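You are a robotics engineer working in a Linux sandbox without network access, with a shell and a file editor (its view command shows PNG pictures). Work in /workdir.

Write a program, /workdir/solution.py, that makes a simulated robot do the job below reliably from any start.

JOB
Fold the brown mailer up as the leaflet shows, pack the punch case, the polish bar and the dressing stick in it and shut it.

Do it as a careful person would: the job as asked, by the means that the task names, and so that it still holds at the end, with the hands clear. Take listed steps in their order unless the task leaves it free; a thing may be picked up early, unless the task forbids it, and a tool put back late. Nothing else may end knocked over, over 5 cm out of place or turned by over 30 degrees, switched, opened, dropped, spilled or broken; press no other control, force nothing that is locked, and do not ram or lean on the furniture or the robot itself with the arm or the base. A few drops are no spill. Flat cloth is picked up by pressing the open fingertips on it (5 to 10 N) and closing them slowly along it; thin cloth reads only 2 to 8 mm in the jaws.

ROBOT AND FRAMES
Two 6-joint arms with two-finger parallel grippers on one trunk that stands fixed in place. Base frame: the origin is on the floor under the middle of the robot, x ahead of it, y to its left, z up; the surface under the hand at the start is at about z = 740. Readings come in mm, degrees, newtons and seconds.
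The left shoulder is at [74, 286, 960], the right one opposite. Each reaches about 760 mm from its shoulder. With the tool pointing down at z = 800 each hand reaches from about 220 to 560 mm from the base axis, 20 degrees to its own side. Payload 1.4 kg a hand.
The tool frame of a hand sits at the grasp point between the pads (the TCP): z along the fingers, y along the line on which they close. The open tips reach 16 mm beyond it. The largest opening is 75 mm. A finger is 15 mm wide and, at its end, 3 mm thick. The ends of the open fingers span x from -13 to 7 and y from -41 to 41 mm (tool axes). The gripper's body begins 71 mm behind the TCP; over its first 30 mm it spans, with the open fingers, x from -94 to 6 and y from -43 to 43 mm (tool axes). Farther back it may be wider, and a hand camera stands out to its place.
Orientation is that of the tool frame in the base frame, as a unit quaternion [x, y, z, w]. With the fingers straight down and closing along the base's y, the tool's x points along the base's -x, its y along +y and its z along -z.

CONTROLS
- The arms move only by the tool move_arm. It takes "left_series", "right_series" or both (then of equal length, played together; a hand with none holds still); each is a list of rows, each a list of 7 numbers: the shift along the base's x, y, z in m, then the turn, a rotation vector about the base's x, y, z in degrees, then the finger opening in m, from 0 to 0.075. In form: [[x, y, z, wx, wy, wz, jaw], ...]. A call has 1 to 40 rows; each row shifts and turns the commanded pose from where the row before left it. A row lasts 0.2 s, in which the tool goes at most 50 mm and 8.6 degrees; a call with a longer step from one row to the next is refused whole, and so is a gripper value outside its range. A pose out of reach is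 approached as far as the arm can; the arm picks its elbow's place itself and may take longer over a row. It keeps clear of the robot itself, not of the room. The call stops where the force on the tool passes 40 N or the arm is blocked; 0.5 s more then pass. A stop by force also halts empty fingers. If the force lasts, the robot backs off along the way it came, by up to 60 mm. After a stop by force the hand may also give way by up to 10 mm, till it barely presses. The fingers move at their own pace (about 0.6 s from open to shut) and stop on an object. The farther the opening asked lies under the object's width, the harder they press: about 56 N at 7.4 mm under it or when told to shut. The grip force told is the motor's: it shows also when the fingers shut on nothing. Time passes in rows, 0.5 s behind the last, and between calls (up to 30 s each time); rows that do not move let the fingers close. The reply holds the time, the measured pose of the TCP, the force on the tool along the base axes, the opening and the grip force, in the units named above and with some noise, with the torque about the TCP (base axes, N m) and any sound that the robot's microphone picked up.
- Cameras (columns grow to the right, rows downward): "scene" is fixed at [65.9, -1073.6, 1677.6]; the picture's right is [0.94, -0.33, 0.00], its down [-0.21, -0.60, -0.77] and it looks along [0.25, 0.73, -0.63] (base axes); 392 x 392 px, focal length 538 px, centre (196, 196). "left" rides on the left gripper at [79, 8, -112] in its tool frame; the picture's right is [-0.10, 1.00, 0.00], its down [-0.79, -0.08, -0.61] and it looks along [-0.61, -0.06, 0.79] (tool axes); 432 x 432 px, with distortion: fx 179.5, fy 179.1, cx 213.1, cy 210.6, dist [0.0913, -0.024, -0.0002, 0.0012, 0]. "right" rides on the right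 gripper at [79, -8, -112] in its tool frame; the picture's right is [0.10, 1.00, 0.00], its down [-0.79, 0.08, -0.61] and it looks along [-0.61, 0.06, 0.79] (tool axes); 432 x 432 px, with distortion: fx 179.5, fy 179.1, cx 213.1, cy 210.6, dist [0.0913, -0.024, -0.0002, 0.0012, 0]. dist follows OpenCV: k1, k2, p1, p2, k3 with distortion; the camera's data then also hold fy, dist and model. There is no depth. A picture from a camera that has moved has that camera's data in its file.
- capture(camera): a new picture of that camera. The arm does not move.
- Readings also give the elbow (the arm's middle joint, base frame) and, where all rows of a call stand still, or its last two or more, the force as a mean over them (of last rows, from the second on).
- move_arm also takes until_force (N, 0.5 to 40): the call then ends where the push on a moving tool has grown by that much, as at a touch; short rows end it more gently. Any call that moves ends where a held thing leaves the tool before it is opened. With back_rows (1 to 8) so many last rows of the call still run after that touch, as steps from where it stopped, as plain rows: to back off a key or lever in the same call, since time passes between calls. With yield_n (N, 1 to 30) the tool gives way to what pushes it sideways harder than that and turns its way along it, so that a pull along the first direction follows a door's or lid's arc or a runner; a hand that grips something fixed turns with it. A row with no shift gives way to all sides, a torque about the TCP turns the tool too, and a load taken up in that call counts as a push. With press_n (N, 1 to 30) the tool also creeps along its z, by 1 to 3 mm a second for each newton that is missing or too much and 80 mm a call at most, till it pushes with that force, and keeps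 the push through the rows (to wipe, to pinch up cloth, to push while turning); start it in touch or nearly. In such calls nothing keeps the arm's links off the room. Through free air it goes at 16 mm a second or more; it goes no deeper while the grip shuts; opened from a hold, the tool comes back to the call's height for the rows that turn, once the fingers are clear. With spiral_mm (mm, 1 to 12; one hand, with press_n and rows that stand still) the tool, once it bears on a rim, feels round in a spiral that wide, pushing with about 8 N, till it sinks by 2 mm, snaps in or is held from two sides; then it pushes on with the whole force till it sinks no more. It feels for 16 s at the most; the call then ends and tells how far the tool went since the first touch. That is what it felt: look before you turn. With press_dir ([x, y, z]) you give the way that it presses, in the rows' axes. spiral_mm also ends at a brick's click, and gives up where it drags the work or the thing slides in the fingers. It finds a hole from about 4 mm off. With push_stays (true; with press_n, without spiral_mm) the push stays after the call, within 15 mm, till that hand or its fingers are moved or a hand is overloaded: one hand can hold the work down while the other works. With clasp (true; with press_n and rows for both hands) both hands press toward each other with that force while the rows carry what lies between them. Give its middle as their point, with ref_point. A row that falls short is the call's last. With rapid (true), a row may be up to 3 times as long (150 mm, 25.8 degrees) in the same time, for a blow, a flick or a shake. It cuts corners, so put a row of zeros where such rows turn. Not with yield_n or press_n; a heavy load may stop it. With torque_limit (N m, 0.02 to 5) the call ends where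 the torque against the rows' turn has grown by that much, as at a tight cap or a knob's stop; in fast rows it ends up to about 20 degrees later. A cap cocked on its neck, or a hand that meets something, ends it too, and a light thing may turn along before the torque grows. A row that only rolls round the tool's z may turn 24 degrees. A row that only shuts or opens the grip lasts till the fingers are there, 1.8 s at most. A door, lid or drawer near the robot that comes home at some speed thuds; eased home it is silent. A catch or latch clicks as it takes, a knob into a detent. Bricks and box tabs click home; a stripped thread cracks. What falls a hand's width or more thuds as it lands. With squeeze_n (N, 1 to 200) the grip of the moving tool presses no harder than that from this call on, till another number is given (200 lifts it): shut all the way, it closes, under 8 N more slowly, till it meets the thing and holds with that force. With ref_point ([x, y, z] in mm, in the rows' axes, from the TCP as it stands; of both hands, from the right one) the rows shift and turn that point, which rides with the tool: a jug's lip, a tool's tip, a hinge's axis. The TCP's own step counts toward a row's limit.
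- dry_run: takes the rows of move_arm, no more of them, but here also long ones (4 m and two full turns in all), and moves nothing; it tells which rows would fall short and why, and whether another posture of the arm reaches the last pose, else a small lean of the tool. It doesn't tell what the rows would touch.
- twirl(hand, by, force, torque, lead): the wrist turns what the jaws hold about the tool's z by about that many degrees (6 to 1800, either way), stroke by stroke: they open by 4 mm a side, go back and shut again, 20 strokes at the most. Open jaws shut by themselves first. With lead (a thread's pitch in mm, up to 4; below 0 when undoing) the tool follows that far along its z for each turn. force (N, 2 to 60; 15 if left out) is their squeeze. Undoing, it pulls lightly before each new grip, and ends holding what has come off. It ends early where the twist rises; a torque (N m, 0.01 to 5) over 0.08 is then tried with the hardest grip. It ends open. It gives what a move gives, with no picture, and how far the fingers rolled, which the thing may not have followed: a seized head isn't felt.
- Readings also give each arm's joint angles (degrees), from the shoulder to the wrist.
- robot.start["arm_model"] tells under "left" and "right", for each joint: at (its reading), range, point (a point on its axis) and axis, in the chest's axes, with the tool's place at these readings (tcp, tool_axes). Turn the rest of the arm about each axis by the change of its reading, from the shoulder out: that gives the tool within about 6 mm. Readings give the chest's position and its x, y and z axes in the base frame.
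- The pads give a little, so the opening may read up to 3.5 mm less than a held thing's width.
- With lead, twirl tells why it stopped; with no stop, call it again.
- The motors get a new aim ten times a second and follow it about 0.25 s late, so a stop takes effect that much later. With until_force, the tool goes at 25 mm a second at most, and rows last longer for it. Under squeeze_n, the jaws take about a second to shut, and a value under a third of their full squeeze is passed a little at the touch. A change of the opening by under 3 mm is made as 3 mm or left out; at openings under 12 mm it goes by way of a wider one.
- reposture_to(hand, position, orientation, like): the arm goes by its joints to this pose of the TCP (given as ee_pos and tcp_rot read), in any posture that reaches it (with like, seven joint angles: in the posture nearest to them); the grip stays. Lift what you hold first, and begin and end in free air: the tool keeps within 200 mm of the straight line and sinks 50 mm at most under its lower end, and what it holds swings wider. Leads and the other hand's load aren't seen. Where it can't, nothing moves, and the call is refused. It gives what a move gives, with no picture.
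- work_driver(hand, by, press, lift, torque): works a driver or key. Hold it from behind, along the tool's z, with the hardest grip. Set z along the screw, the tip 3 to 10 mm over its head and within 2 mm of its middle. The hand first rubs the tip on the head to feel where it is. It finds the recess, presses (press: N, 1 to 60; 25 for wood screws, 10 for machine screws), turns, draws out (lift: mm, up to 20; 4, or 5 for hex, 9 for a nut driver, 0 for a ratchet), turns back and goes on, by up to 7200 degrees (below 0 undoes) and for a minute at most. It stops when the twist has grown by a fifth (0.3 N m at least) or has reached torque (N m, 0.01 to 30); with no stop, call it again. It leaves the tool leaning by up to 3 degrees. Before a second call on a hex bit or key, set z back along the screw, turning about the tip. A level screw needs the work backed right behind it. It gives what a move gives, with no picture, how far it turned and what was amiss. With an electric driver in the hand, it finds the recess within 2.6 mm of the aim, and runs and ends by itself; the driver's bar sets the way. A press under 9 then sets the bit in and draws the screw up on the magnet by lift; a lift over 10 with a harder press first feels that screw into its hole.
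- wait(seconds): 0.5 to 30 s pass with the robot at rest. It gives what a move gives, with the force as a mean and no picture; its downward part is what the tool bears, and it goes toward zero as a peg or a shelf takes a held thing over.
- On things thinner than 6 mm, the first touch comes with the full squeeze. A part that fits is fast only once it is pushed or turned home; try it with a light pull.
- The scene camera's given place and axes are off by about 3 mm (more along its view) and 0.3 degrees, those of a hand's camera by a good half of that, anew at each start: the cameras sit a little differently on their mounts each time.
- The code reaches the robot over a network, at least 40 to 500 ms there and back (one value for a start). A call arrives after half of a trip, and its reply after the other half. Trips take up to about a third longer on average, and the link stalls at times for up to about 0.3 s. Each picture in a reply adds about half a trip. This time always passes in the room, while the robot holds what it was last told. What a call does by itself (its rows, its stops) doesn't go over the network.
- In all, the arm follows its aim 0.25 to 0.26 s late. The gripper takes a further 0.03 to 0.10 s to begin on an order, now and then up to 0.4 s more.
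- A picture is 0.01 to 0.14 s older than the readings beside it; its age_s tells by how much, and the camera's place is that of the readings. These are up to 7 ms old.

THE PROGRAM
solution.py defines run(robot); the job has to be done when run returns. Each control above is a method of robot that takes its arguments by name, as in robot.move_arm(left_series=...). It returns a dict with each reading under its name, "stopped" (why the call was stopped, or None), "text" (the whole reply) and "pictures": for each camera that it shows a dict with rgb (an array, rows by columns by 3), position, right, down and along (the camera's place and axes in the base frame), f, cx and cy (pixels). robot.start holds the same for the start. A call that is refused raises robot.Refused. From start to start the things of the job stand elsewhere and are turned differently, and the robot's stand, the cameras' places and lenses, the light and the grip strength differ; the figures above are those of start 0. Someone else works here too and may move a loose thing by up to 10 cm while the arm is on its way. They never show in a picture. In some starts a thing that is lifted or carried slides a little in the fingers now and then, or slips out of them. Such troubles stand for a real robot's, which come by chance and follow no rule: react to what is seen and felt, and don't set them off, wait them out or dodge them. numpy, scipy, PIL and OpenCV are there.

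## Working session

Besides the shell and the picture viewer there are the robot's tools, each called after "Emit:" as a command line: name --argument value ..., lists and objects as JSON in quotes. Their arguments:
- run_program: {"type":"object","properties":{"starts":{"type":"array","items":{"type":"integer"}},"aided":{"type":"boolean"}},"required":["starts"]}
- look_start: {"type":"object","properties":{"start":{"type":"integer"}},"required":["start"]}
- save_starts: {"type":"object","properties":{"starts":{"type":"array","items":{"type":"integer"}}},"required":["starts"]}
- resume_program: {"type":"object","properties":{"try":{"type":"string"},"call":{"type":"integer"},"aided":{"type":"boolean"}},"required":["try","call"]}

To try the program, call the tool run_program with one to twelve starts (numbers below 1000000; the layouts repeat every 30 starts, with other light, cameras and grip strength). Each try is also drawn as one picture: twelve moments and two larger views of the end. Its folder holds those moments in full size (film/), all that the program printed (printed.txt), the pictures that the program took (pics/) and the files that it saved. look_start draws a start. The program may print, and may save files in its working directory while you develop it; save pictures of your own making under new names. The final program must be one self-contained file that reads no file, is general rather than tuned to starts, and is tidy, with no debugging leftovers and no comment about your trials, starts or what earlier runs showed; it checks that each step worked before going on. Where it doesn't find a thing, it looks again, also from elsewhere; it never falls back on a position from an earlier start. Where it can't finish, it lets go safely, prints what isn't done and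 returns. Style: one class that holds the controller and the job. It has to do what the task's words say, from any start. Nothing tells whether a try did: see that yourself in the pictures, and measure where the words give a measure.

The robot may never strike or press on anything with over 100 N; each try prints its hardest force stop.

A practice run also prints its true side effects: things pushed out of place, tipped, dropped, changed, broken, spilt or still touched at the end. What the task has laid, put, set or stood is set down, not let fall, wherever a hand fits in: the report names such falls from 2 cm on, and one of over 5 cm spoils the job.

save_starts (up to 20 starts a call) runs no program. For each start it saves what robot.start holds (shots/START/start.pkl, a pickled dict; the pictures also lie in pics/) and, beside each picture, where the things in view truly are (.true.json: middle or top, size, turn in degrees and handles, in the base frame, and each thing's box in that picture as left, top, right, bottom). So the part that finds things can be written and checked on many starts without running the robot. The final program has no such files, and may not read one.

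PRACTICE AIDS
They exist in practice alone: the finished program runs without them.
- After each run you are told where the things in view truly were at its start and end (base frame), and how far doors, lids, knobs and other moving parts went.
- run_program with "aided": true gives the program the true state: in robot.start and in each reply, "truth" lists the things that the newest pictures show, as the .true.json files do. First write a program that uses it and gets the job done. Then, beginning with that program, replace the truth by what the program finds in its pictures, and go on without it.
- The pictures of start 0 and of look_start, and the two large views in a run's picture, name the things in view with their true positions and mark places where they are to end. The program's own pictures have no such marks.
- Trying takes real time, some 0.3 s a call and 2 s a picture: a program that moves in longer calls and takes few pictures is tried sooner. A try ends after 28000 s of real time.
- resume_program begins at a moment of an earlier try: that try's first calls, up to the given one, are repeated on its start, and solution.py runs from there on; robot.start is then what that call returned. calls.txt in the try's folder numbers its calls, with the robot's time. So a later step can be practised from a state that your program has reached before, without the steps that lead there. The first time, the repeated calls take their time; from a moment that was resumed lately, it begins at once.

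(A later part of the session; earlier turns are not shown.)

```bash
cd /workdir; cat src/e_fold.py
```

```text
    # ---------------------------------------------------------------------------- holds on the card

    def at(self, point, turn=EYE, jaw=None, spot=TIP, force=ZERO, moment=ZERO):
        """Like hand_pose, in the mailer frame."""
        frame, origin = mailer_frame(self.place)
        return hand_pose(origin + frame @ point, frame @ turn, jaw, spot, frame @ force, frame @ moment)

    def on_panel(self, name, angles, point, depth=HALF):
        """Where a point of the flat blank is at these crease angles, and its panel's axes (mailer frame)."""
        turn, shift = panel_frames(ZERO, {**self.angles, **angles})[name]
        return turn @ (*point, depth) + shift - TABLE * UP, turn

    def face_grip(self, side, name, angles, point, azimuth, jaw=None, force=ZERO, through=None, moment=ZERO):
        """The jaws on both faces of a panel, the hand lying in its plane toward azimuth."""
        tip, turn = self.on_panel(name, angles, point)
        z, y = -rz(azimuth)[:, 0], -side * UP
        lever = ZERO if through is None else through - tip
        axes = turn @ np.column_stack([np.cross(y, z), y, z])
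        return self.at(tip, axes @ DOWN, jaw, TIP, force, moment + np.cross(lever, force) / 1000)

    def poke(self, name, angles, point, turn, force=0.0, down=0.0):
        """The shut fingertips against a panel's outer face, pushing to fold it."""
        tip, axes = self.on_panel(name, angles, point, 0)
        inward, tool = axes[:, 2], turn @ DOWN
        tip = tip - inward * (8 * abs(tool[:, 0] @ inward) + 3 * abs(tool[:, 1] @ inward))
        return self.at(tip, turn, 0, TIP, force * (inward - down * UP))

    def hold_down(self, side, point, turn, force, way=UP, spot=CORNER):
        """Sets the shut fingertips down along way and keeps them pressing.  Returns the way back."""
        def above(distance, press=0):
            return self.at(point + distance * way, turn, 0, spot, -press * UP)

        clear = min(115, 190 - 1.7 * point[2])
        self.travel(side, above(clear))
        self.move(side, above(8), speed=20)
        self.settle(side)
        self.move(side, above(0), above(0, force), speed=4, hold=1)
        return above(0), above(clear)

    def hold_bottom(self, side, force):
        """Holds the mailer by its bottom, reaching in under the standing lid."""
        turn = ry(-23) @ rx(-4 * side)
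        return self.hold_down(side, np.array([-12, 37 * side, 2]), turn, force, turn[:, 2])

    def pinch(self, side, hinge, azimuth, length, top, tilt=0, inset=3, press=16, squeeze=10):
        """Tips up a flat panel between one fingertip on its crease and one at its edge.

        Returns the pose as a function of height, lean and opening, and whether the panel came along.
        """
        jaw = min(75, length - inset + 6.5)
        spot = ({1: 7, 0: -1, -1: -9}[np.sign(tilt)], -side * jaw / 2, 16)
        point = np.array([*hinge, 0]) - inset * rz(azimuth)[:, 0]

        def pose(height, lean, opening=None, far=0, near=0):
            turn = rz(azimuth) @ ry(lean) @ rx(side * tilt) @ rz(90 * side)
            across = turn[:, 1] * side * (jaw + 1)
            return self.at(point + height * UP, turn, opening, spot, -(far + near) * UP,
                           np.cross(across, -near * UP) / 1000)

        self.move(side, pose(30, -2.6, jaw))
        self.move(side, pose(8, -2.6), speed=15)
        self.settle(side)
        self.move(side, pose(0, -2.6), pose(0, -2.6, None, press, 1), speed=4, hold=1)
        self.move(side, *[pose(0, lean, jaw - 25, press) for lean in sweep(-2.6, 1, 0.26)],
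                  *[pose(0, lean, None, press, -1) for lean in (2, 4, 7)], rows=1, squeeze=squeeze)
        self.move(side, *[pose(0, lean, None, press - 2, -2) for lean in sweep(7, top, 5)])
        return pose, self.opening(side) > 58

    # ------------------------------------------------------------------------------------- folding

    def slide_to(self, goal):
        """Slides the blank to a place with a fingertip on each side wall."""
        lid_up = self.angles["back"] > 45
        turn = {side: rx(-8 * side) @ rz(side * (25 if lid_up else -45)) for side in SIDES}
        start, press = self.place.copy(), 6

        def pose(side, height, way=0.0, down=0.0, pull=0.0):
            def spot(u):
                frame, origin = mailer_frame(start + u * (goal - start))
                near = min(start[0] - side * 210 * sin(start[2]), goal[0] - side * 210 * sin(goal[2]))
                return origin + frame @ (np.clip(270 - near, -15, 45), 210 * side, height)

            course = spot(1) - spot(0)
            return hand_pose(spot(way), turn[side], 0, (0, 0, 16), pull * course / (norm(course) + 2) - down * UP)

        def both(stages, **options):
            self.move(1, *[pose(1, *stage) for stage in stages],
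                      other=[pose(-1, *stage) for stage in stages], **options)

        self.travel(1, pose(1, 110), other=[pose(-1, 110)])
        both([(14,)])
        both([(2,), (2, 0, press)], rows=3)
        length = norm((goal - start)[:2]) + 3.6 * abs(goal[2] - start[2])
        both([(2, way, press, 0.55 * press) for way in [0, *sweep(0, 1, 10 / length), 1, 1]]
             + [(2, 1, press / 2, 0.27 * press), (2, 1), (14, 1), (30, 1), (70, 1), (110, 1)], rows=1)
        self.place = np.array(goal, float)

    def crease_front(self):
        """Tips the front wall up far enough for a fingertip to get behind its edge."""
        side = self.lead
        self.travel(side, self.at((-97, 68 * side, 110), rz(90 * side), 75))
        pose, _ = self.pinch(side, (-59, 68 * side), 0, 72.5, 30)
        self.move(side, pose(3, 30, 75), hold=2, squeeze=200)
        self.move(side, pose(12, 20), pose(20, 5), pose(100, 0))
        self.angles["front"] = 11

    def raise_front(self):
        """Hooks the front wall up and presses it far over, so that it springs back to upright."""
        side, start, top = self.lead, self.angles["front"], 152

        def pose(angle, radius, depth=0.0, jaw=28.0, inward=0.0, onward=0.0, down=0.0, clear=0.0):
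            out, over = -ry(angle)[:, 0], ry(angle)[:, 2]
            point = np.array([-59, 68 * side, HALF]) + radius * out - (HALF + clear) * over
            return self.at(point, rz(90 * side), jaw, (-1, side * jaw / 2, 16 - depth),
                           onward * over - inward * out - down * UP)

        def hook(angle, radius=72.5, share=1.0, clear=0.0):
            return pose(angle, radius, np.interp(angle, (60, 85), (9, 14)), np.interp(angle, (60, 85), (75, 28)),
                        share * np.interp(angle, (40, 80), (4, 0)), share * wall_moment(angle) / 0.0725, 0, clear)

        start = min(start, 80)
        before = hook(start, 80, 0, 8 * sin(start))
        self.travel(side, lifted(before, 90), other=[self.at((20, -110 * side, 130), rx(25 * side), 0)])
        self.move(side, lifted(before, 12))
        self.move(side, before, speed=10)
        release = self.hold_down(-side, np.array([28, 5 * side, 2]), rx(38 * side), 20)
        self.settle(side)
        self.move(side, pose(start, 72.5, 9, None or before.jaw, 4 * (start < 60)), speed=4, hold=1)
        self.move(side, *[hook(angle) for angle in sweep(start, 85, 5)])
        self.move(side, *[pose(angle, 59, onward=wall_moment(angle) / 0.059) for angle in sweep(85, 135, 6)])
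        self.move(side, pose(137, 59, onward=1, down=7), rows=3)
        self.move(-side, *release)
        self.move(side, pose(145, 59, onward=1, down=11), pose(top, 59, onward=1, down=16), rows=4, hold=2)
        self.move(side, *[pose(angle, 59, down=(angle - 83) / 10) for angle in (top, 145, 138, 131, 125)])
        self.move(side, *[pose(angle, 59) for angle in (110, 95, 85)], pose(85, 130), speed=30)
        self.angles.update({"front": 83, ("front ear", 1): -8, ("front ear", -1): -8})

    def raise_back(self):
        """One hand tips the back wall up, the other takes it by an ear and turns it far over."""
        side, top = self.lead, 153
        start = self.angles["back"] if self.angles["back"] > 40 else 58
        ear = ("back ear", -side)

        def hold(angle, jaw=None, out=0, moment=0.0, down=0.0):
            bend = np.interp(angle, (58, 80, 105, 135, 145, 155), (5, 0, 0, -9, -19, -42))
            couple = moment / 0.118
            through = np.array([59 * (down - couple) / (down + couple + 1e-9), -95 * side, 0])
            return self.face_grip(-side, ear, {"back": angle, ear: bend}, (112 + 0.44 * out, -side * (131 + 0.9 * out)),
                                  -63 * side, jaw, -(couple + down) * UP, through)

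        def turning(angle):
            binding = np.interp(angle, (137, 143, 155), (0, 0.25, 0.5))
            return hold(angle, None, 0, wall_moment(angle) + binding, np.interp(angle, (135, 145), (2, 5)))

        pinched = None
        if self.angles["back"] <= 40:
            self.travel(side, self.at((-20, 117 * side, 140), EYE, 75), self.at((90, 117 * side, 90), rz(-90 * side)))
            pinched, held = self.pinch(side, (59, 117 * side), 180, 69.5, start + 1, -3, -1, 20, 14)
            if not held:
                self.move(side, pinched(3, start, 75), hold=2, squeeze=200)
                self.move(side, pinched(30, 0), pinched(100, 0))
                return
            self.angles["back"] = start
        self.travel(-side, hold(start, 36, 32))
        self.move(-side, hold(start), speed=20)
        self.grip(-side, 0)
        held = self.opening(-side) > 1
        if pinched:
            self.move(side, pinched(3, start, 75), other=[turning(start)], hold=2)
            self.move(side, pinched(25, start - 5), self.at((20, 215 * side, 130), rx(-25 * side) @ rz(-90 * side), 0))
        if held:
            self.move(-side, *map(turning, [*sweep(start, 135, 5), *sweep(135, top, 1.5)]), hold=2)
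            self.move(-side, *[hold(angle, down=np.interp(angle, (85, 148), (0, 4)))
                               for angle in (top, *sweep(top, 86, 10))], hold=1)
            self.angles["back"] = 83
        self.grip(-side, 36, hold=2)
        self.move(-side, hold(86 if held else start, None, 32))

    def fold_ears(self, side):
        """Pushes the ears of one side far in, so that they come to rest square to their walls."""
        release = self.hold_bottom(-side, 15)
        for wall in ("back", "front"):
            if self.angles[wall + " ear", side] < EAR_IN:
                self.fold_ear(side, wall)
        self.travel(side, self.lookout(side))
        self.move(-side, *release)

    def fold_ear(self, side, wall):
        name, end, top = (wall + " ear", side), 1 if wall == "back" else -1, 153
        start, standing = self.angles[name] - 16, min(self.angles[wall] + 3, 86)
        stages, *leans = np.array(EAR_LEANS[wall]).T

        def pose(angle, height, force=0.0):
            back, out, yaw = (np.interp(angle, stages, lean) for lean in leans)
            return self.poke(name, {wall: standing, name: angle}, (end * (59 + height), 142 * side),
                             ry(-back) @ rx(-side * out) @ rz(side * yaw), force, 0.6 * (angle > 55))

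        def push(angle):
            return 0.032 * (0.4 * max(angle, 0) + 8) * (angle > -5)

        self.travel(side, drawn_back(pose(start, 24), 100))
        self.move(side, pose(start, 24), speed=20)
        self.move(side, *[pose(angle, np.interp(angle, (55, top), (24, 13)), push(angle))
                          for angle in [*sweep(start, 130, 6), *sweep(130, top, 4)]], hold=2)
        self.move(side, *[pose(angle, np.interp(angle, (95, top), (9, 13)), push(top) * (angle - 85) / (top - 85))
                          for angle in sweep(top, 95, 7.5)], pose(72, 10), drawn_back(pose(72, 10), 100))
        self.angles[name] = 85

    def set_upright(self, side, wall):
        """Takes a wall lightly by its ear and stands it up, as the ear has to fit into the side wall."""
        end, start = 1 if wall == "back" else -1, self.angles[wall]

        def pose(angle, jaw=None, down=0):
            point = np.array([59 * end, 96 * side, HALF]) + ry(-end * (angle - 78)) @ (-25 * end, 0, 47)
            turn = ry(-29 - end * (4 + 0.6 * (angle - 78)))
            return self.at(point, turn, jaw, TIP, -down * UP, np.array([0, -0.015 * end * down, 0]))

        self.travel(side, drawn_back(pose(start), 60, 40))
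        self.move(side, pose(start), speed=20)
        self.grip(side, 0, 12, 4)
        self.move(side, pose(93, None, 4), rows=6, hold=1)
        self.move(side, pose(87), rows=3)
        self.grip(side, 40, hold=2)
        self.move(side, drawn_back(pose(87), 60))
        self.angles[wall] = 84

    def roll_side(self, side):
        """Raises a side wall, rolls its inner half in over the ears and presses the tabs home."""
        def way(angle):
            return np.array([0, side * cos(angle), sin(angle)])

        def under(outer, top, inner, radius):
            flap = outer + top + inner
            return (np.array([8, 98 * side, HALF]) + 73.3 * way(outer) + 6.9 * way(outer + top)
                    + radius * way(flap) - HALF * way(flap + 90))

        def finger(point, tilt, jaw, force=ZERO, lean=33):
            turn = rz(side * 15 * min(1, tilt / 30) * (lean - 10) / 23) @ ry(-lean) @ rx(-side * tilt)
            return self.at(point, turn, jaw, (4 * (lean > 12), -side * jaw / 2, 16), force)

        def fork(top, inner, radius):
            point, flap = under(88, top, inner, radius), 88 + top + inner
            wide = abs(point[1] - 101 * side)
            high = np.clip(point[2] - 35, 0, np.sqrt(max(75 ** 2 - wide ** 2, 0)))
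            return finger(point, bearing(wide, high), np.hypot(wide, high), 2 * (way(flap + 90) + way(flap))[2] * UP)

        release = self.hold_bottom(-side, 10)
        if self.angles["outer", side] + self.angles["top", side] + self.angles["inner", side] < 10:
            self.crease_side(side)
        self.move(side, finger((8, 270 * side, 60), 50, 0, lean=10), finger((8, 262 * side, 8), 50, 0, lean=10))
        self.move(side, finger((8, 238 * side, 5), 50, 0, lean=10), speed=8)
        stages = [(3, 2, 18), (15, 5, 20), (30, 7, 22), (45, 8, 22), (65, 8, 22), (80, 8, 22)]
        self.move(side, *[finger(under(*stage, radius) - 4 * way(sum(stage) + 90), 50, 0, 0.83 * way(sum(stage) + 90), lean)
                          for stage, radius, lean in zip(stages, np.linspace(55, 44, 6), np.linspace(10, 33, 6))], speed=12)
        self.angles.update({("outer", side): 88, ("top", side): 30, ("inner", side): 30})
        self.move(side, finger(under(80, 8, 22, 44) - 2 * way(200), 50, 75, 1.2 * way(200)), hold=2)
        self.move(side, fork(30, 25, 44), fork(55, 28, 46), fork(75, 30, 48), rows=3, squeeze=200)
        self.move(-side, *release)
        self.travel(-side, self.lookout(-side))
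        self.angles.update({("top", side): 85, ("inner", side): 95})
        for pair in (((90, 35, 51), (95, 48, 54)), ((95, 60, 56), (95, 72, 58)), ((92, 84, 58), (90, 90, 58))):
            self.move(side, *[fork(*stage) for stage in pair], rows=3)
        self.grip(side, 0)
        self.press_tabs(side)

    def crease_side(self, side):
        """Tips the inner half of a side wall up far enough for the fingertips to get under it."""
        self.travel(side, self.at((-42, 215 * side, 120), ry(-8), 75))
        for _ in range(3):
            pose, held = self.pinch(side, (-45, 178.2 * side), -90 * side, 71.1, 31, 10, 3, 18, 12)
            self.move(side, pose(3, 31, 75), hold=2, squeeze=200)
            self.move(side, pose(15, 22), pose(50, 0))
            if held:
                return
        raise RuntimeError("the side wall slips out of the pinch")

    def press_tabs(self, side):
        """With the jaws still astride the double wall, bears on its top with the palm till it clicks."""
        def pose(height, jaw=None, palm=0, fingers=0):
            turn = ry(-34)
            moment = np.cross(turn @ DOWN @ (7, 0, -87), -palm * UP) / 1000
            return self.at((10, 95 * side, height), turn, jaw, TIP, -(palm + fingers) * UP, moment)

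        before = self.clicks
        self.move(side, pose(18), rows=2, hold=2, squeeze=6)
        self.move(side, pose(13, None, 3, 3), rows=3)
        for height, palm in ((10, 9), (8, 15), (7, 20), (6, 25)):
            heard = self.clicks > before
            self.move(side, pose(height, None, palm, 3), rows=3, hold=1)
            if heard:
                break
        self.move(side, pose(10, None, 3), rows=3)
        self.grip(side, 30, hold=2)
        self.move(side, drawn_back(pose(10), 100))
        if self.clicks > before:
            self.locked.append(side)

    # ------------------------------------------------------------------------------------ shutting

    def tuck_grip(self, side, bend=0.0, jaw=None, out=0, moment=0.0):
        point = np.array([287 + out * cos(55), side * (62 + out * sin(55))])
        return self.face_grip(side, "tuck", {"tuck": bend}, point, 55 * side, jaw, moment=np.array([0, -moment, 0]))

    def take_tuck(self, side):
        bend = self.angles["tuck"]
        self.travel(side, self.tuck_grip(side, bend, 40, 70))
        self.move(side, self.tuck_grip(side, bend, None, 15))
        self.settle(side)
        self.move(side, self.tuck_grip(side, bend), speed=10)
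        self.grip(side, 0, hold=4)
        if self.opening(side) < 1:
            raise RuntimeError("the tuck flap is not in the jaws")

    def leave_tuck(self, side):
        self.grip(side, 30, hold=2)
        self.move(side, self.tuck_grip(side, self.angles["tuck"], None, 70))

    def fold_wing(self, side):
        """Pushes a wing of the lid far in while the other hand holds the lid by its tuck flap."""
        name, top = ("wing", side), 160
        start = self.angles[name] - 16

        def pose(angle, force=0.0):
            back = np.interp(angle, (-15, 30, 90, 162), (-8, 3, 18, 42))
            return self.poke(name, {name: angle}, (198, 137.3 * side), ry(-back) @ rx(-45 * side) @ rz(65 * side), force)

        def push(angle):
            return 0.05 * (0.4 * max(angle, 0) + 8) * (angle > -5)

        self.take_tuck(-side)
        self.travel(side, drawn_back(pose(start), 60))
        self.move(side, pose(start), speed=20)
        self.move(side, *[pose(angle, push(angle)) for angle in [*sweep(start, 130, 8), *sweep(130, top, 3)]], hold=2)
        self.move(side, *[pose(angle, push(top) * max(0, angle - 88) / (top - 88)) for angle in sweep(top, 75, 12.5)],
                  drawn_back(pose(75), 60))
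        self.angles[name] = 95
        self.leave_tuck(-side)

    def hold_wall(self, side):
        """Holds the box by the top of a side wall, clear of the lid's way."""
        return self.hold_down(side, np.array([-10, 96 * side, 77]), rx(-45 * side), 12, unit(np.array([0, 0.6 * side, 1])), TIP)

    def bend_tuck(self):
        side = -1
        release = self.hold_wall(-side)
        self.take_tuck(side)
        self.move(side, *[self.tuck_grip(side, bend, moment=0.22 * min(1, bend / 14))
                          for bend in sweep(self.angles["tuck"], 80, 9)], hold=1)
        self.move(side, *[self.tuck_grip(side, bend, moment=tuck_moment(bend)) for bend in (70, 55, 42)])
        self.angles["tuck"] = 41
        self.leave_tuck(side)
        self.move(-side, *release)

    def shut_lid(self):
        """Takes lid and tuck flap in the fork of the jaws, leads the flap in and presses the lid down."""
        side, on_lid, on_tuck = -1, 42, 48
        hinge = np.array([59, -25, HALF]) + 72.7 * ry(-self.angles["back"])[:, 0]

        def way(angle):
            return np.array([-sin(angle), 0, cos(angle)])

        def touches(lid, tuck):
            fold = hinge + 115 * way(lid)
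            return (fold - on_lid * way(lid) + HALF * way(lid - 90),
                    fold + on_tuck * way(lid + tuck) + HALF * way(lid + tuck - 90))

        def by_tuck(lid, tuck, lean, clear=0):
            across = 1000 * tuck_moment(tuck) / on_tuck
            along = (1000 * lid_moment(lid) - across * (on_tuck + 115 * cos(tuck))) / (115 * sin(tuck))
            point = touches(lid, tuck)[1] + (clear + 0.1 * max(0, 20 - lid)) * way(lid + tuck - 90)
            return self.at(point, ry(-lean) @ rx(max(0, 20 - 0.7 * lid)) @ rz(90), 75, (-1, 37.5, 16),
                           across * way(lid + tuck + 90) + along * way(lid + tuck))

        def by_both(lid, tuck, narrower):
            back, front = touches(lid, tuck)
            middle, span = (back + front) / 2, back - front
            out = unit(middle - hinge)
            force = np.cross(out, (0, 1, 0)) * 1000 * lid_moment(lid) / norm(middle - hinge) - 4 * out
            return self.at(middle, ry(-bearing(span[0], span[2])) @ rz(90), norm(span) - narrower, TIP, force)

        def by_lid(lid, lean, force, jaw=75, clear=0):
            return self.at(touches(lid, 90)[0] + clear * way(lid - 90), ry(-lean) @ rz(90), jaw,
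                           (-1, -jaw / 2, 16), force * way(lid + 90))

        release = self.hold_wall(-side)
        self.travel(side, self.at((-20, -140, 260), ry(-20) @ rx(25) @ rz(50), 75), by_tuck(0, 40, 18, 30))
        self.move(side, by_tuck(0, 40, 18, 2), speed=10)
        self.move(side, by_tuck(7, 50, 15), by_tuck(14, 59, 10), by_tuck(26, 64, 2), by_tuck(33, 74, -4), rows=3)
        self.angles.update(lid=40, tuck=100)
        self.move(side, by_both(36, 85, 0), by_both(40, 100, 2), by_both(44, 114, 6), rows=3, hold=2, squeeze=10)
        self.angles.update(lid=60, tuck=110)
        self.move(side, by_both(52, 114, 6), by_both(58, 114, 6), by_both(63, 114, 6), rows=3)
        self.move(side, by_lid(66, 20, 3, 58), by_lid(72, 4, 4, 60), rows=3, squeeze=200)
        self.angles.update(lid=90, tuck=90)
        self.move(side, by_lid(80, -2, 5, 60), by_lid(88, -6, 7, 60), by_lid(90, -6, 12, 60), rows=3, hold=2)
        self.move(side, by_lid(90, -6, 0, 60), by_lid(90, -6, 0, 60, 70), rows=3)
        self.move(-side, *release)
```

```bash
cd /workdir; cat dev/base2.py dev/geo.py dev/clear.py dev/mock.py
```

```text
import numpy as np, json, cv2, pickle, builtins
from scipy.spatial.transform import Rotation as Rot
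np.set_printoptions(precision=1,suppress=True,linewidth=200)
_LOG=None
def print(*a):
    global _LOG
    _LOG=_LOG or open('log.txt','w'); builtins.print(*a,file=_LOG,flush=True)
DOWN=np.diag([-1.,1.,-1.])
SIDE={'left':1,'right':-1}
def rx(a): return Rot.from_euler('x',a,degrees=True).as_matrix()
def ry(a): return Rot.from_euler('y',a,degrees=True).as_matrix()
def rz(a): return Rot.from_euler('z',a,degrees=True).as_matrix()
def rv(v): return Rot.from_rotvec(v,degrees=True).as_matrix()
def vr(R): return Rot.from_matrix(R).as_rotvec(degrees=True)
LO=np.array([-148,-88,2,-88,2,-118.]); HI=np.array([173,118,175,88,178,118.])
def ik(h,p,R):
    s=SIDE[h]
    W=np.asarray(p,float)-44*R[:,0]-166.3*R[:,2]-[60,300*s,960]
    psi=np.degrees(np.arctan2(W[1],W[0]))
    phi,al,ga=Rot.from_matrix(rz(-psi)@R@DOWN).as_euler('YXZ',degrees=True)
    r=np.hypot(W[0],W[1])-20+74*np.sin(np.radians(phi)); z=W[2]+74*np.cos(np.radians(phi))
    d=np.hypot(r,z); L1,L2=264,252.24
    c=(d*d-L1*L1-L2*L2)/(2*L1*L2)
    if c>1: return None
    e=np.arccos(c)
    q2=np.degrees(np.arctan2(r,z)-np.arctan2(L2*np.sin(e),L1+L2*c))
    q3=np.degrees(e)+13.76
    return np.array([-s*psi,q2,q3,phi+180-q2-q3,90+s*al,s*ga])
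def chain(h,q):
    s=SIDE[h]; A=rz(-s*q[0]); o=np.array([60,300*s,960.]); sh=o+A@[20,0,0]; y=A[:,1]
    el=sh+A@ry(q[1])@[0,0,264]; w1=el+A@ry(q[1]+q[2]-13.76)@[0,0,252.24]
    B=A@ry(q[1]+q[2]+q[3]-180); W=w1+B@[0,0,-74]; C=B@rx(s*(q[4]-90)); R=C@rz(s*q[5])@DOWN
    return np.array([o,sh,el,w1,W,W]),np.array([[0,0,-s],y,y,y,s*B[:,0],s*C[:,2]]),W+44*R[:,0]+166.3*R[:,2],R
def fk(h,q): return chain(h,q)[2:]
def margin(h,p,R):
    q=ik(h,p,R)
    if q is None: return -99
    return min((q-LO).min(),(HI-q).min(),q[2]-20)
CAL27={'left':[0.12,0.45,-0.06,-1.42,-0.36,-1.41,-6.51,1.85,1.66,0.16,-0.35,-0.01],'right':[0.16,0.67,0.3,0.52,1.2,0.41,1.46,0.77,-1.01,-0.04,-0.65,0.01]}
BAND=np.array([.17,.42,.42,.3,.32,.32])
KP=np.array([80,80,80,10,10,10.])
class Dev:
    """poses are (TCP, R) in the mailer frame"""
    def __init__(s,robot,cal=CAL27,c=(372.1,45),yaw=0.7):
        s.r=robot; s.last=robot.start; s.cal={h:np.array(cal[h]) for h in SIDE}
        s.c=np.array([*c,740.]); s.M=rz(yaw); s.A={};s.free=False;s.qc={};s.want={};s.trim={};s.z={};s.w={}
        for h in SIDE: s.reset(h)
        s.jaw={h:s.last[h+'_gripper_width'] for h in SIDE}
    def reset(s,h): s.qc[h]=s.q(h); s.want[h]=s.pose(h); s.trim[h]=np.zeros(6); s.z[h]=np.zeros(6); s.w[h]=np.zeros(6)
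    def q(s,h): return ik(h,s.last[h+'_ee_pos'],Rot.from_quat(s.last[h+'_tcp_rot']).as_matrix())
    def pose(s,h):
        e=s.cal[h]; p,R=fk(h,s.q(h)+e[:6]); o=np.array([60,300*SIDE[h],960.]); B=rv(e[9:12])
        return s.M.T@(o+B@(p-o)+e[6:9]-s.c),s.M.T@B@R
    def joints(s,h,p,R):
        e=s.cal[h]; o=np.array([60,300*SIDE[h],960.]); B=rv(e[9:12])
        q=ik(h,o+B.T@(s.c+s.M@p-e[6:9]-o),B.T@s.M@R)
        if q is None: raise RuntimeError(f'out of reach {h} {p}')
        return q-e[:6]
    def steps(s,h,path,v,w,n=None):
        p0,R0=s.want[h]; out=[]; j=s.jaw[h]; w0=s.w[h]
        for wp in path:
            p,R=wp[:2]; p=p0 if p is None else np.array(p,float); R=R0 if R is None else R; j0=j
            if len(wp)>2 and wp[2] is not None: j=wp[2]
            d=p-p0; r=vr(R@R0.T)
            w1=wp[3] if len(wp)>3 else w0
            k=n or int(max(1,np.ceil(np.linalg.norm(d)/v+np.linalg.norm(r)/w*0),np.ceil(np.linalg.norm(r)/w+np.linalg.norm((w1-w0)[:3])/5)))
            out+=[(p0+d*t/k,rv(r*t/k)@R0,j,w0+(w1-w0)*t/k) for t in range(1,k+1)]
            p0,R0,w0=p,R,w1
        return out
    def rows(s,h,steps):
        out=[]; q0=s.joints(h,*s.want[h]); p0,R0=fk(h,s.qc[h])
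        for p,R,j,w in steps:
            q=s.joints(h,p,R); s.z[h]=np.clip(s.z[h]+(q-q0)/0.1,-1,1); q0=q
            pts,ax,tcp,_=chain(h,q); tau=np.cross(ax,(tcp-pts)/1000)@s.M@w[:3]+ax@s.M@w[3:]
            s.qc[h]=q+BAND*s.z[h]+s.trim[h]+np.degrees(tau/KP); p1,R1=fk(h,s.qc[h])
            out.append(np.array([*((p1-p0)/1000),*vr(R1@R0.T),min(j,75)/1000])); p0,R0=p1,R1
        s.want[h]=(p,R); s.jaw[h]=j; s.w[h]=w
        return out
    def go(s,left=None,right=None,v=35,w=7,n=None,hold=0,quiet=False,**kw):
        st={h:s.steps(h,pa if isinstance(pa,list) else [pa],v,w,n) for h,pa in (('left',left),('right',right)) if pa is not None}
        N=max(map(len,st.values()))+hold
        for h in st: st[h]+=[st[h][-1]]*(N-len(st[h]))
        rows={h:s.rows(h,st[h]) for h in st}; out={h:[] for h in st}
        if MOCK: s.r.plan(s,st)
        for i in range(N):
            k=int(max(max(np.linalg.norm(r[i][:3])/0.048,np.linalg.norm(r[i][3:6])/8.4) for r in rows.values()))+1
            for h in st: out[h]+=[[*(rows[h][i][:6]/k),rows[h][i][6]]]*k
        for i in range(0,len(out[h]),40):
            s.last=s.r.move_arm(**{h+'_series':out[h][i:i+40] for h in st},**kw)
            extra=[l for l in s.last['text'].split('\n') if not l.startswith(('stops so far','left_','right_','chest','time','left joints','right joints'))]
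            if s.last['stopped'] or any('out of reach' in l for l in extra):
                for h in SIDE:
                    if h in st or f'({h} hand)' in s.last['text']: s.reset(h)
                break
        if not quiet:
            for h in st: s.show(h)
        s.delta(s.last)
        if s.last['stopped'] and 'left the tool' not in s.last['text']: print(extra); raise RuntimeError('stopped')
        if any(extra) or s.last['stopped']: print('   !!',[e[:120] for e in extra])
        if 'out of reach' in s.last['text']:
            s.bad=getattr(s,'bad',0)+1
            if s.bad>2: raise RuntimeError('out of reach')
        return s.last
    def travel(s,**goal):
        paths={}
        for h,g in goal.items():
            paths[h]=[]; a=s.want[h]
            for b in g if isinstance(g,list) else [g]:
                q0,q1=(ik(h,s.c+s.M@x[0],s.M@x[1]) for x in (a,b)); a=b
                n=int(max(abs(q1-q0).max()/7,np.linalg.norm(fk(h,q0)[0]-fk(h,q1)[0])/35))+1
                for t in range(1,n+1):
                    p,R=fk(h,q0+(q1-q0)*t/n); paths[h].append((s.M.T@(p-s.c),s.M.T@R,b[2],np.zeros(6)))
        s.free=True; s.go(**paths,n=1,quiet=True); s.free=False
    def settle(s,*hs,tol=0.8,quiet=True):
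        for it in range(4):
            bad=[h for h in hs if np.linalg.norm(s.pose(h)[0]-s.want[h][0])>tol]
            if not bad: break
            for h in bad:
                e=s.joints(h,*s.want[h])-s.q(h); z=np.where(abs(e)>0.06,np.sign(e),s.z[h])
                s.trim[h]+=np.where(z==s.z[h],e,0); s.z[h]=z
            s.go(**{h:(None,None) for h in bad},hold=1,quiet=quiet is not False)
        if quiet:
            for h in hs: s.show(h,f'settled {it}')
    def show(s,h,tag=''):
        p,R=s.pose(h); c,C=s.want[h]
        print(f"t{s.last['time']} {h[0]} tip{p+16*R[:,2]} err{p-c} {vr(R@C.T)} F{s.last[h+'_force']} jaw {s.last[h+'_gripper_width']} {tag}")
    def snap(s,cam): return s.r.capture(camera=cam)
    def delta(s,r,tag=None):
        T={t['name'].replace('brown mailer ',''):t for t in r.get('truth',[])}; m=T.get('brown mailer'); old=s.__dict__.setdefault('seen',{})
        new={''.join(w[0] for w in n.split()):t['now'] for n,t in sorted(T.items()) if 'now' in t}
        ch={k:v for k,v in new.items() if abs(v-old.get(k,0))>1.5}; old.update(ch)
        if m and np.abs(np.r_[m['centre'],m['yaw']*2,m['tilt']*2]-old.get('m',0)).max()>2.5: old['m']=np.r_[m['centre'],m['yaw']*2,m['tilt']*2]; ch['m']=[int(v) for v in (*m['centre'],m['yaw']+90,m['tilt'])]
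        if m and m['tilt']>25: raise RuntimeError('tipped')
        if ch or tag: print(f"   > {s.last['time']:.0f}",tag or '',' '.join(f'{k}={v}' for k,v in ch.items()))
        return T
    def angles(s,cam='scene',tag=''): return s.delta(s.r.capture(camera=cam) if cam else s.last,str(tag))
def at(p,R=np.eye(3),jaw=None,f=(0,0,16),push=(),M=(0,0,0)):
    R=R@DOWN; w=np.r_[0,0,0,M].astype(float)
    for F,pt in push: w+=np.r_[F,np.cross(R@pt/1000,F)]
    return (np.array(p,float)-R@f,R,jaw,w)
def track(d,T):
    m=T.get('brown mailer')
    if m is None: return
    c=np.array(m['centre'][:2]+[740.]); M=rz(m['yaw']+90)
    for h in SIDE:
        p,R=d.want[h]; d.want[h]=(M.T@(d.M@p+d.c-c),M.T@d.M@R)
    d.c,d.M=c,M
MOCK=False
def _mir(pts): return pts+[(x,-y) for x,y in pts[::-1]]
PANELS={'base':(None,None,None,_mir([(-59,98),(59,98)])),
 'fw':('base',(-59,0),(0,1),_mir([(-121.5,0.01),(-124.4,7.1),(-131.5,10),(-131.5,95),(-59,95)])),
 'bw':('base',(59,0),(0,-1),_mir([(59,95),(131.7,95)])),
 'lid':('bw',(131.7,0),(0,-1),_mir([(131.7,87.3),(246.7,87.3)])),
 'tuck':('lid',(246.7,0),(0,-1),_mir([(246.7,85),(290,83),(305,78),(311,70),(313,60)]))}
_ear=[(130,95),(127.5,125),(113.5,150.3),(65,150.3),(61.5,146.5),(61.5,95)]
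_wing=[(133.5,87.3),(135.5,100),(140,110),(147,120),(157,131),(170,143),(181,152),(216,152),(238,87.3)]
for _n,_s in (('l',1),('r',-1)):
    _f=lambda pts,k=1:[(k*x,_s*y) for x,y in pts]
    PANELS[_n+'fe']=('fw',(0,_s*95),(_s,0),_f(_ear,-1)); PANELS[_n+'be']=('bw',(0,_s*95),(_s,0),_f(_ear))
    PANELS[_n+'wing']=('lid',(0,_s*87.3),(_s,0),_f(_wing))
    PANELS[_n+'ow']=('base',(0,_s*98),(_s,0),_f([(-59.7,98),(-59.7,171.3),(59.7,171.3),(59.7,98)]))
    PANELS[_n+'wt']=(_n+'ow',(0,_s*171.3),(_s,0),_f([(-57,171.3),(-57,178.2),(57,178.2),(57,171.3)]))
    PANELS[_n+'iw']=(_n+'wt',(0,_s*178.2),(_s,0),_f([(-56,178.2),(-54.3,249.3),(-41,249.3),(-41,253),(-21,253),(-21,249.3),(21,249.3),(21,253),(41,253),(41,249.3),(54.3,249.3),(56,178.2)]))
def frame(n,A):
    """(R,t): flat blank coordinates -> mailer frame"""
    par,pt,ax,_=PANELS[n]
    if par is None: return np.eye(3),np.zeros(3)
    R0,t0=frame(par,A); o=np.array([*pt,1.5]); R=rv(np.array([*ax,0.])*A.get(n,0))
    return R0@R,R0@(o-R@o)+t0
def spot(n,A,p): R,t=frame(n,A); return R@np.array([*p,1.5][:3],float)+t
def face(n,A,p,az,flip=1,j=None,F=(0,0,0),M=(0,0,0),at_=None,tilt=0):
    """face grip: tip at flat point p, hand lying toward azimuth az (flat), tilt lifts it off the panel's plane"""
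    R,t=frame(n,A); Q=rz(az)@ry(-tilt); z=-Q[:,0]; y=flip*Q[:,2]; T=R@np.c_[np.cross(y,z),y,z]; tip=spot(n,A,p); tcp=tip-T@[-1,0,16]
    F=np.array(F,float); pt=tip if at_ is None else at_
    return (tcp,T,j,np.r_[F,np.array(M)+np.cross((pt-tcp)/1000,F)])
# offline: hand point cloud against the mailer, table and the other hand
import numpy as np,cv2
from scipy.spatial import cKDTree
def box(x,y,z,d=6):
    g=[np.linspace(a,b,max(2,int(abs(b-a)/d)+1)) for a,b in (x,y,z)]; P=np.stack(np.meshgrid(*g,indexing='ij'),-1); m=np.ones(P.shape[:3],bool); m[1:-1,1:-1,1:-1]=0; return P[m]
def hand(j,s):
    parts={}
    f=[]
    for z in np.arange(16,-61,-3.):
        x0=np.interp(z,[-60,-55,-42,16],[-72,-70,-55,-9]); t=np.interp(z,[-60,0,16],[21,5,3])
        for x in np.linspace(x0,6.5,int((6.5-x0)/4)+2):
            for sg in (1,-1): f+=[(x,sg*j/2,z),(x,sg*(j/2+t),z)]
    parts['finger']=np.array(f); w=max(43,j/2+22)
    parts['rack']=np.r_[box((-94,-70),(-w,w),(-71,-60)),box((-94,6),(-43,43),(-88,-71))]
    a=np.radians(np.arange(0,360,15)); parts['cyl']=np.array([(-44+28*np.cos(b),28*np.sin(b),z) for b in a for z in np.arange(-200,-88,8.)])
    parts['cam']=np.r_[box((66,92),(8*s-13,8*s+13),(-133,-107)),box((-16,70),(8*s-5,8*s+5),(-125,-115))]
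    return parts
def wrist(h,q):
    pts,ax,tcp,R=chain(h,q); out=[]
    a=np.radians(np.arange(0,360,30))
    def tube(p0,p1,r):
        d=(p1-p0)/np.linalg.norm(p1-p0); u=np.cross(d,[0.3,0.5,0.8]); u/=np.linalg.norm(u); v=np.cross(d,u)
        return [p0+(p1-p0)*t+r*(np.cos(b)*u+np.sin(b)*v) for t in np.linspace(0,1,int(np.linalg.norm(p1-p0)/10)+2) for b in a]
    W=pts[4]; out+=tube(W+(pts[3]-W)*0.4,W+(pts[3]-W)*1.4,32); out+=tube(pts[3],pts[2],30)
    out+=tube(W,W+85*ax[4]*SIDE[h],30)
    return np.array(out)
def cloud(d,h,p,R,j):
    parts={k:v@R.T+p for k,v in hand(j,SIDE[h]).items()}
    try: parts['arm']=(wrist(h,ik(h,d.c+d.M@p,d.M@R))-d.c)@d.M
    except Exception: pass
    return parts
def pdist(P,n,A):
    R,t=frame(n,A); L=(P-t)@R; poly=np.array(PANELS[n][3],float); a=poly; b=np.roll(poly,-1,0); e=b-a
    w=L[:,None,:2]-a; u=np.clip((w*e).sum(-1)/(e*e).sum(-1),0,1); de=np.linalg.norm(w-u[...,None]*e,axis=-1).min(1)
    cr=((a[:,1]>L[:,None,1])!=(b[:,1]>L[:,None,1]))&(L[:,None,0]<a[:,0]+(L[:,None,1]-a[:,1])*e[:,0]/np.where(e[:,1]==0,1e-9,e[:,1]))
    return np.hypot(np.where(cr.sum(1)%2==1,0,de),np.maximum(abs(L[:,2]-1.5)-1.5,0)).min()
def check(d,tag,A,lim=10,**poses):
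    C={}; out=[]
    for h,po in poses.items():
        j=po[2] if po[2] is not None else 3; C[h]=cloud(d,h,po[0],po[1],j); q=ik(h,d.c+d.M@po[0],d.M@po[1])
        s=f"{h[0]} m{margin(h,d.c+d.M@po[0],d.M@po[1]):.0f} q{None if q is None else np.round(q).astype(int)}"
        for k,P in C[h].items():
            if P[:,2].min()<lim+(10 if k!='finger' else -5): s+=f' {k}/table {P[:,2].min():.0f}'
            for n in PANELS:
                v=pdist(P,n,A)
                if v<lim: s+=f' {k}/{n} {v:.0f}'
            B=P@d.M.T+d.c; B=B[(abs(B[:,1])<330)&(B[:,2]<900)]
            if len(B) and B[:,0].min()<195: s+=f' {k}/robot x={B[:,0].min():.0f}'
        out.append(s)
    if len(C)==2:
        v=cKDTree(np.vstack(list(C['left'].values()))).query(np.vstack(list(C['right'].values())))[0].min(); out.append(f'hands {v:.0f}')
    builtins.print(tag,' | '.join(out))
class D:
    def __init__(s,x,y,yaw=0): s.c=np.array([x,y,740.]); s.M=rz(yaw)
import pickle,sys,builtins,numpy as np,traceback
from scipy.spatial.transform import Rotation as Rot
g={}; exec(open('/workdir/solution.py').read().replace("open('log.txt','w')","open('/tmp/mocklog.txt','w')"),g); exec(open('/workdir/dev/clear.py').read(),g)
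src=open('/workdir/solution.py').read().split('\n')
def where(): return [f.lineno for f in traceback.extract_stack() if f.filename=='<string>'][:-1]
class Mock:
    def __init__(s):
        s.start=pickle.load(open('/workdir/shots/27/start.pkl','rb')); s.r=dict(s.start); s.r['stopped']=None; s.r['text']=''; s.n=0; s.r['truth']=[]; s.at={}
    def plan(s,d,st):
        worst={}; N=len(next(iter(st.values())))
        for i in sorted({*range(0,N,2),N-1}):
            for h in st: s.at[h]=st[h][i]
            C={h:g['cloud'](d,h,*s.at[h][:3]) for h in s.at}
            def note(k,v): worst[k]=min(worst.get(k,99),round(v))
            for h in st:
                for k,P in C[h].items():
                    if k=='finger' and not d.free: continue
                    note(f'{h[0]} {k}/table',P[:,2].min())
                    for n in g['PANELS']: note(f'{h[0]} {k}/{n}',g['pdist'](P,n,d.A))
                    B=P@d.M.T+d.c; B=B[(abs(B[:,1])<260)&(B[:,2]<900)]
                    if len(B): note(f'{h[0]} {k}/robot',B[:,0].min()-180)
            if len(C)==2: note('hands',g['cKDTree'](np.vstack(list(C['left'].values()))).query(np.vstack(list(C['right'].values())))[0].min()-12)
        bad={k:v for k,v in worst.items() if v<7}
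        if bad: print('line',where(),bad)
    def move_arm(s,**k):
        s.n+=1
        for h in ('left','right'):
            p=np.array(s.r[h+'_ee_pos']); R=Rot.from_quat(s.r[h+'_tcp_rot']); worst=(99,)
            for row in k.get(h+'_series',[]):
                if np.linalg.norm(row[:3])>0.05 or np.linalg.norm(row[3:6])>8.6: print('row too long',s.n,h,np.round(row,3))
                p=p+np.array(row[:3])*1000; R=Rot.from_rotvec(row[3:6],degrees=True)*R; m=g['margin'](h,p,R.as_matrix())
                if m<worst[0]: worst=(round(m,1),p,g['ik'](h,p,R.as_matrix()))
                s.r[h+'_gripper_width']=row[6]*1000
            if worst[0]<6: print('call',s.n,'line',where(),h,*worst)
            s.r[h+'_ee_pos']=list(p); s.r[h+'_tcp_rot']=list(R.as_quat())
        return dict(s.r)
    def capture(s,camera): return dict(s.r)
    def wait(s,seconds): return dict(s.r)
g['MOCK']=True; g['Dev'].settle=lambda *a,**k:None
if len(sys.argv)>1: g['Dev'].__init__.__defaults__=(g['CAL27'],(float(sys.argv[1]),float(sys.argv[2])),float(sys.argv[3]))
g['run'](Mock())
```

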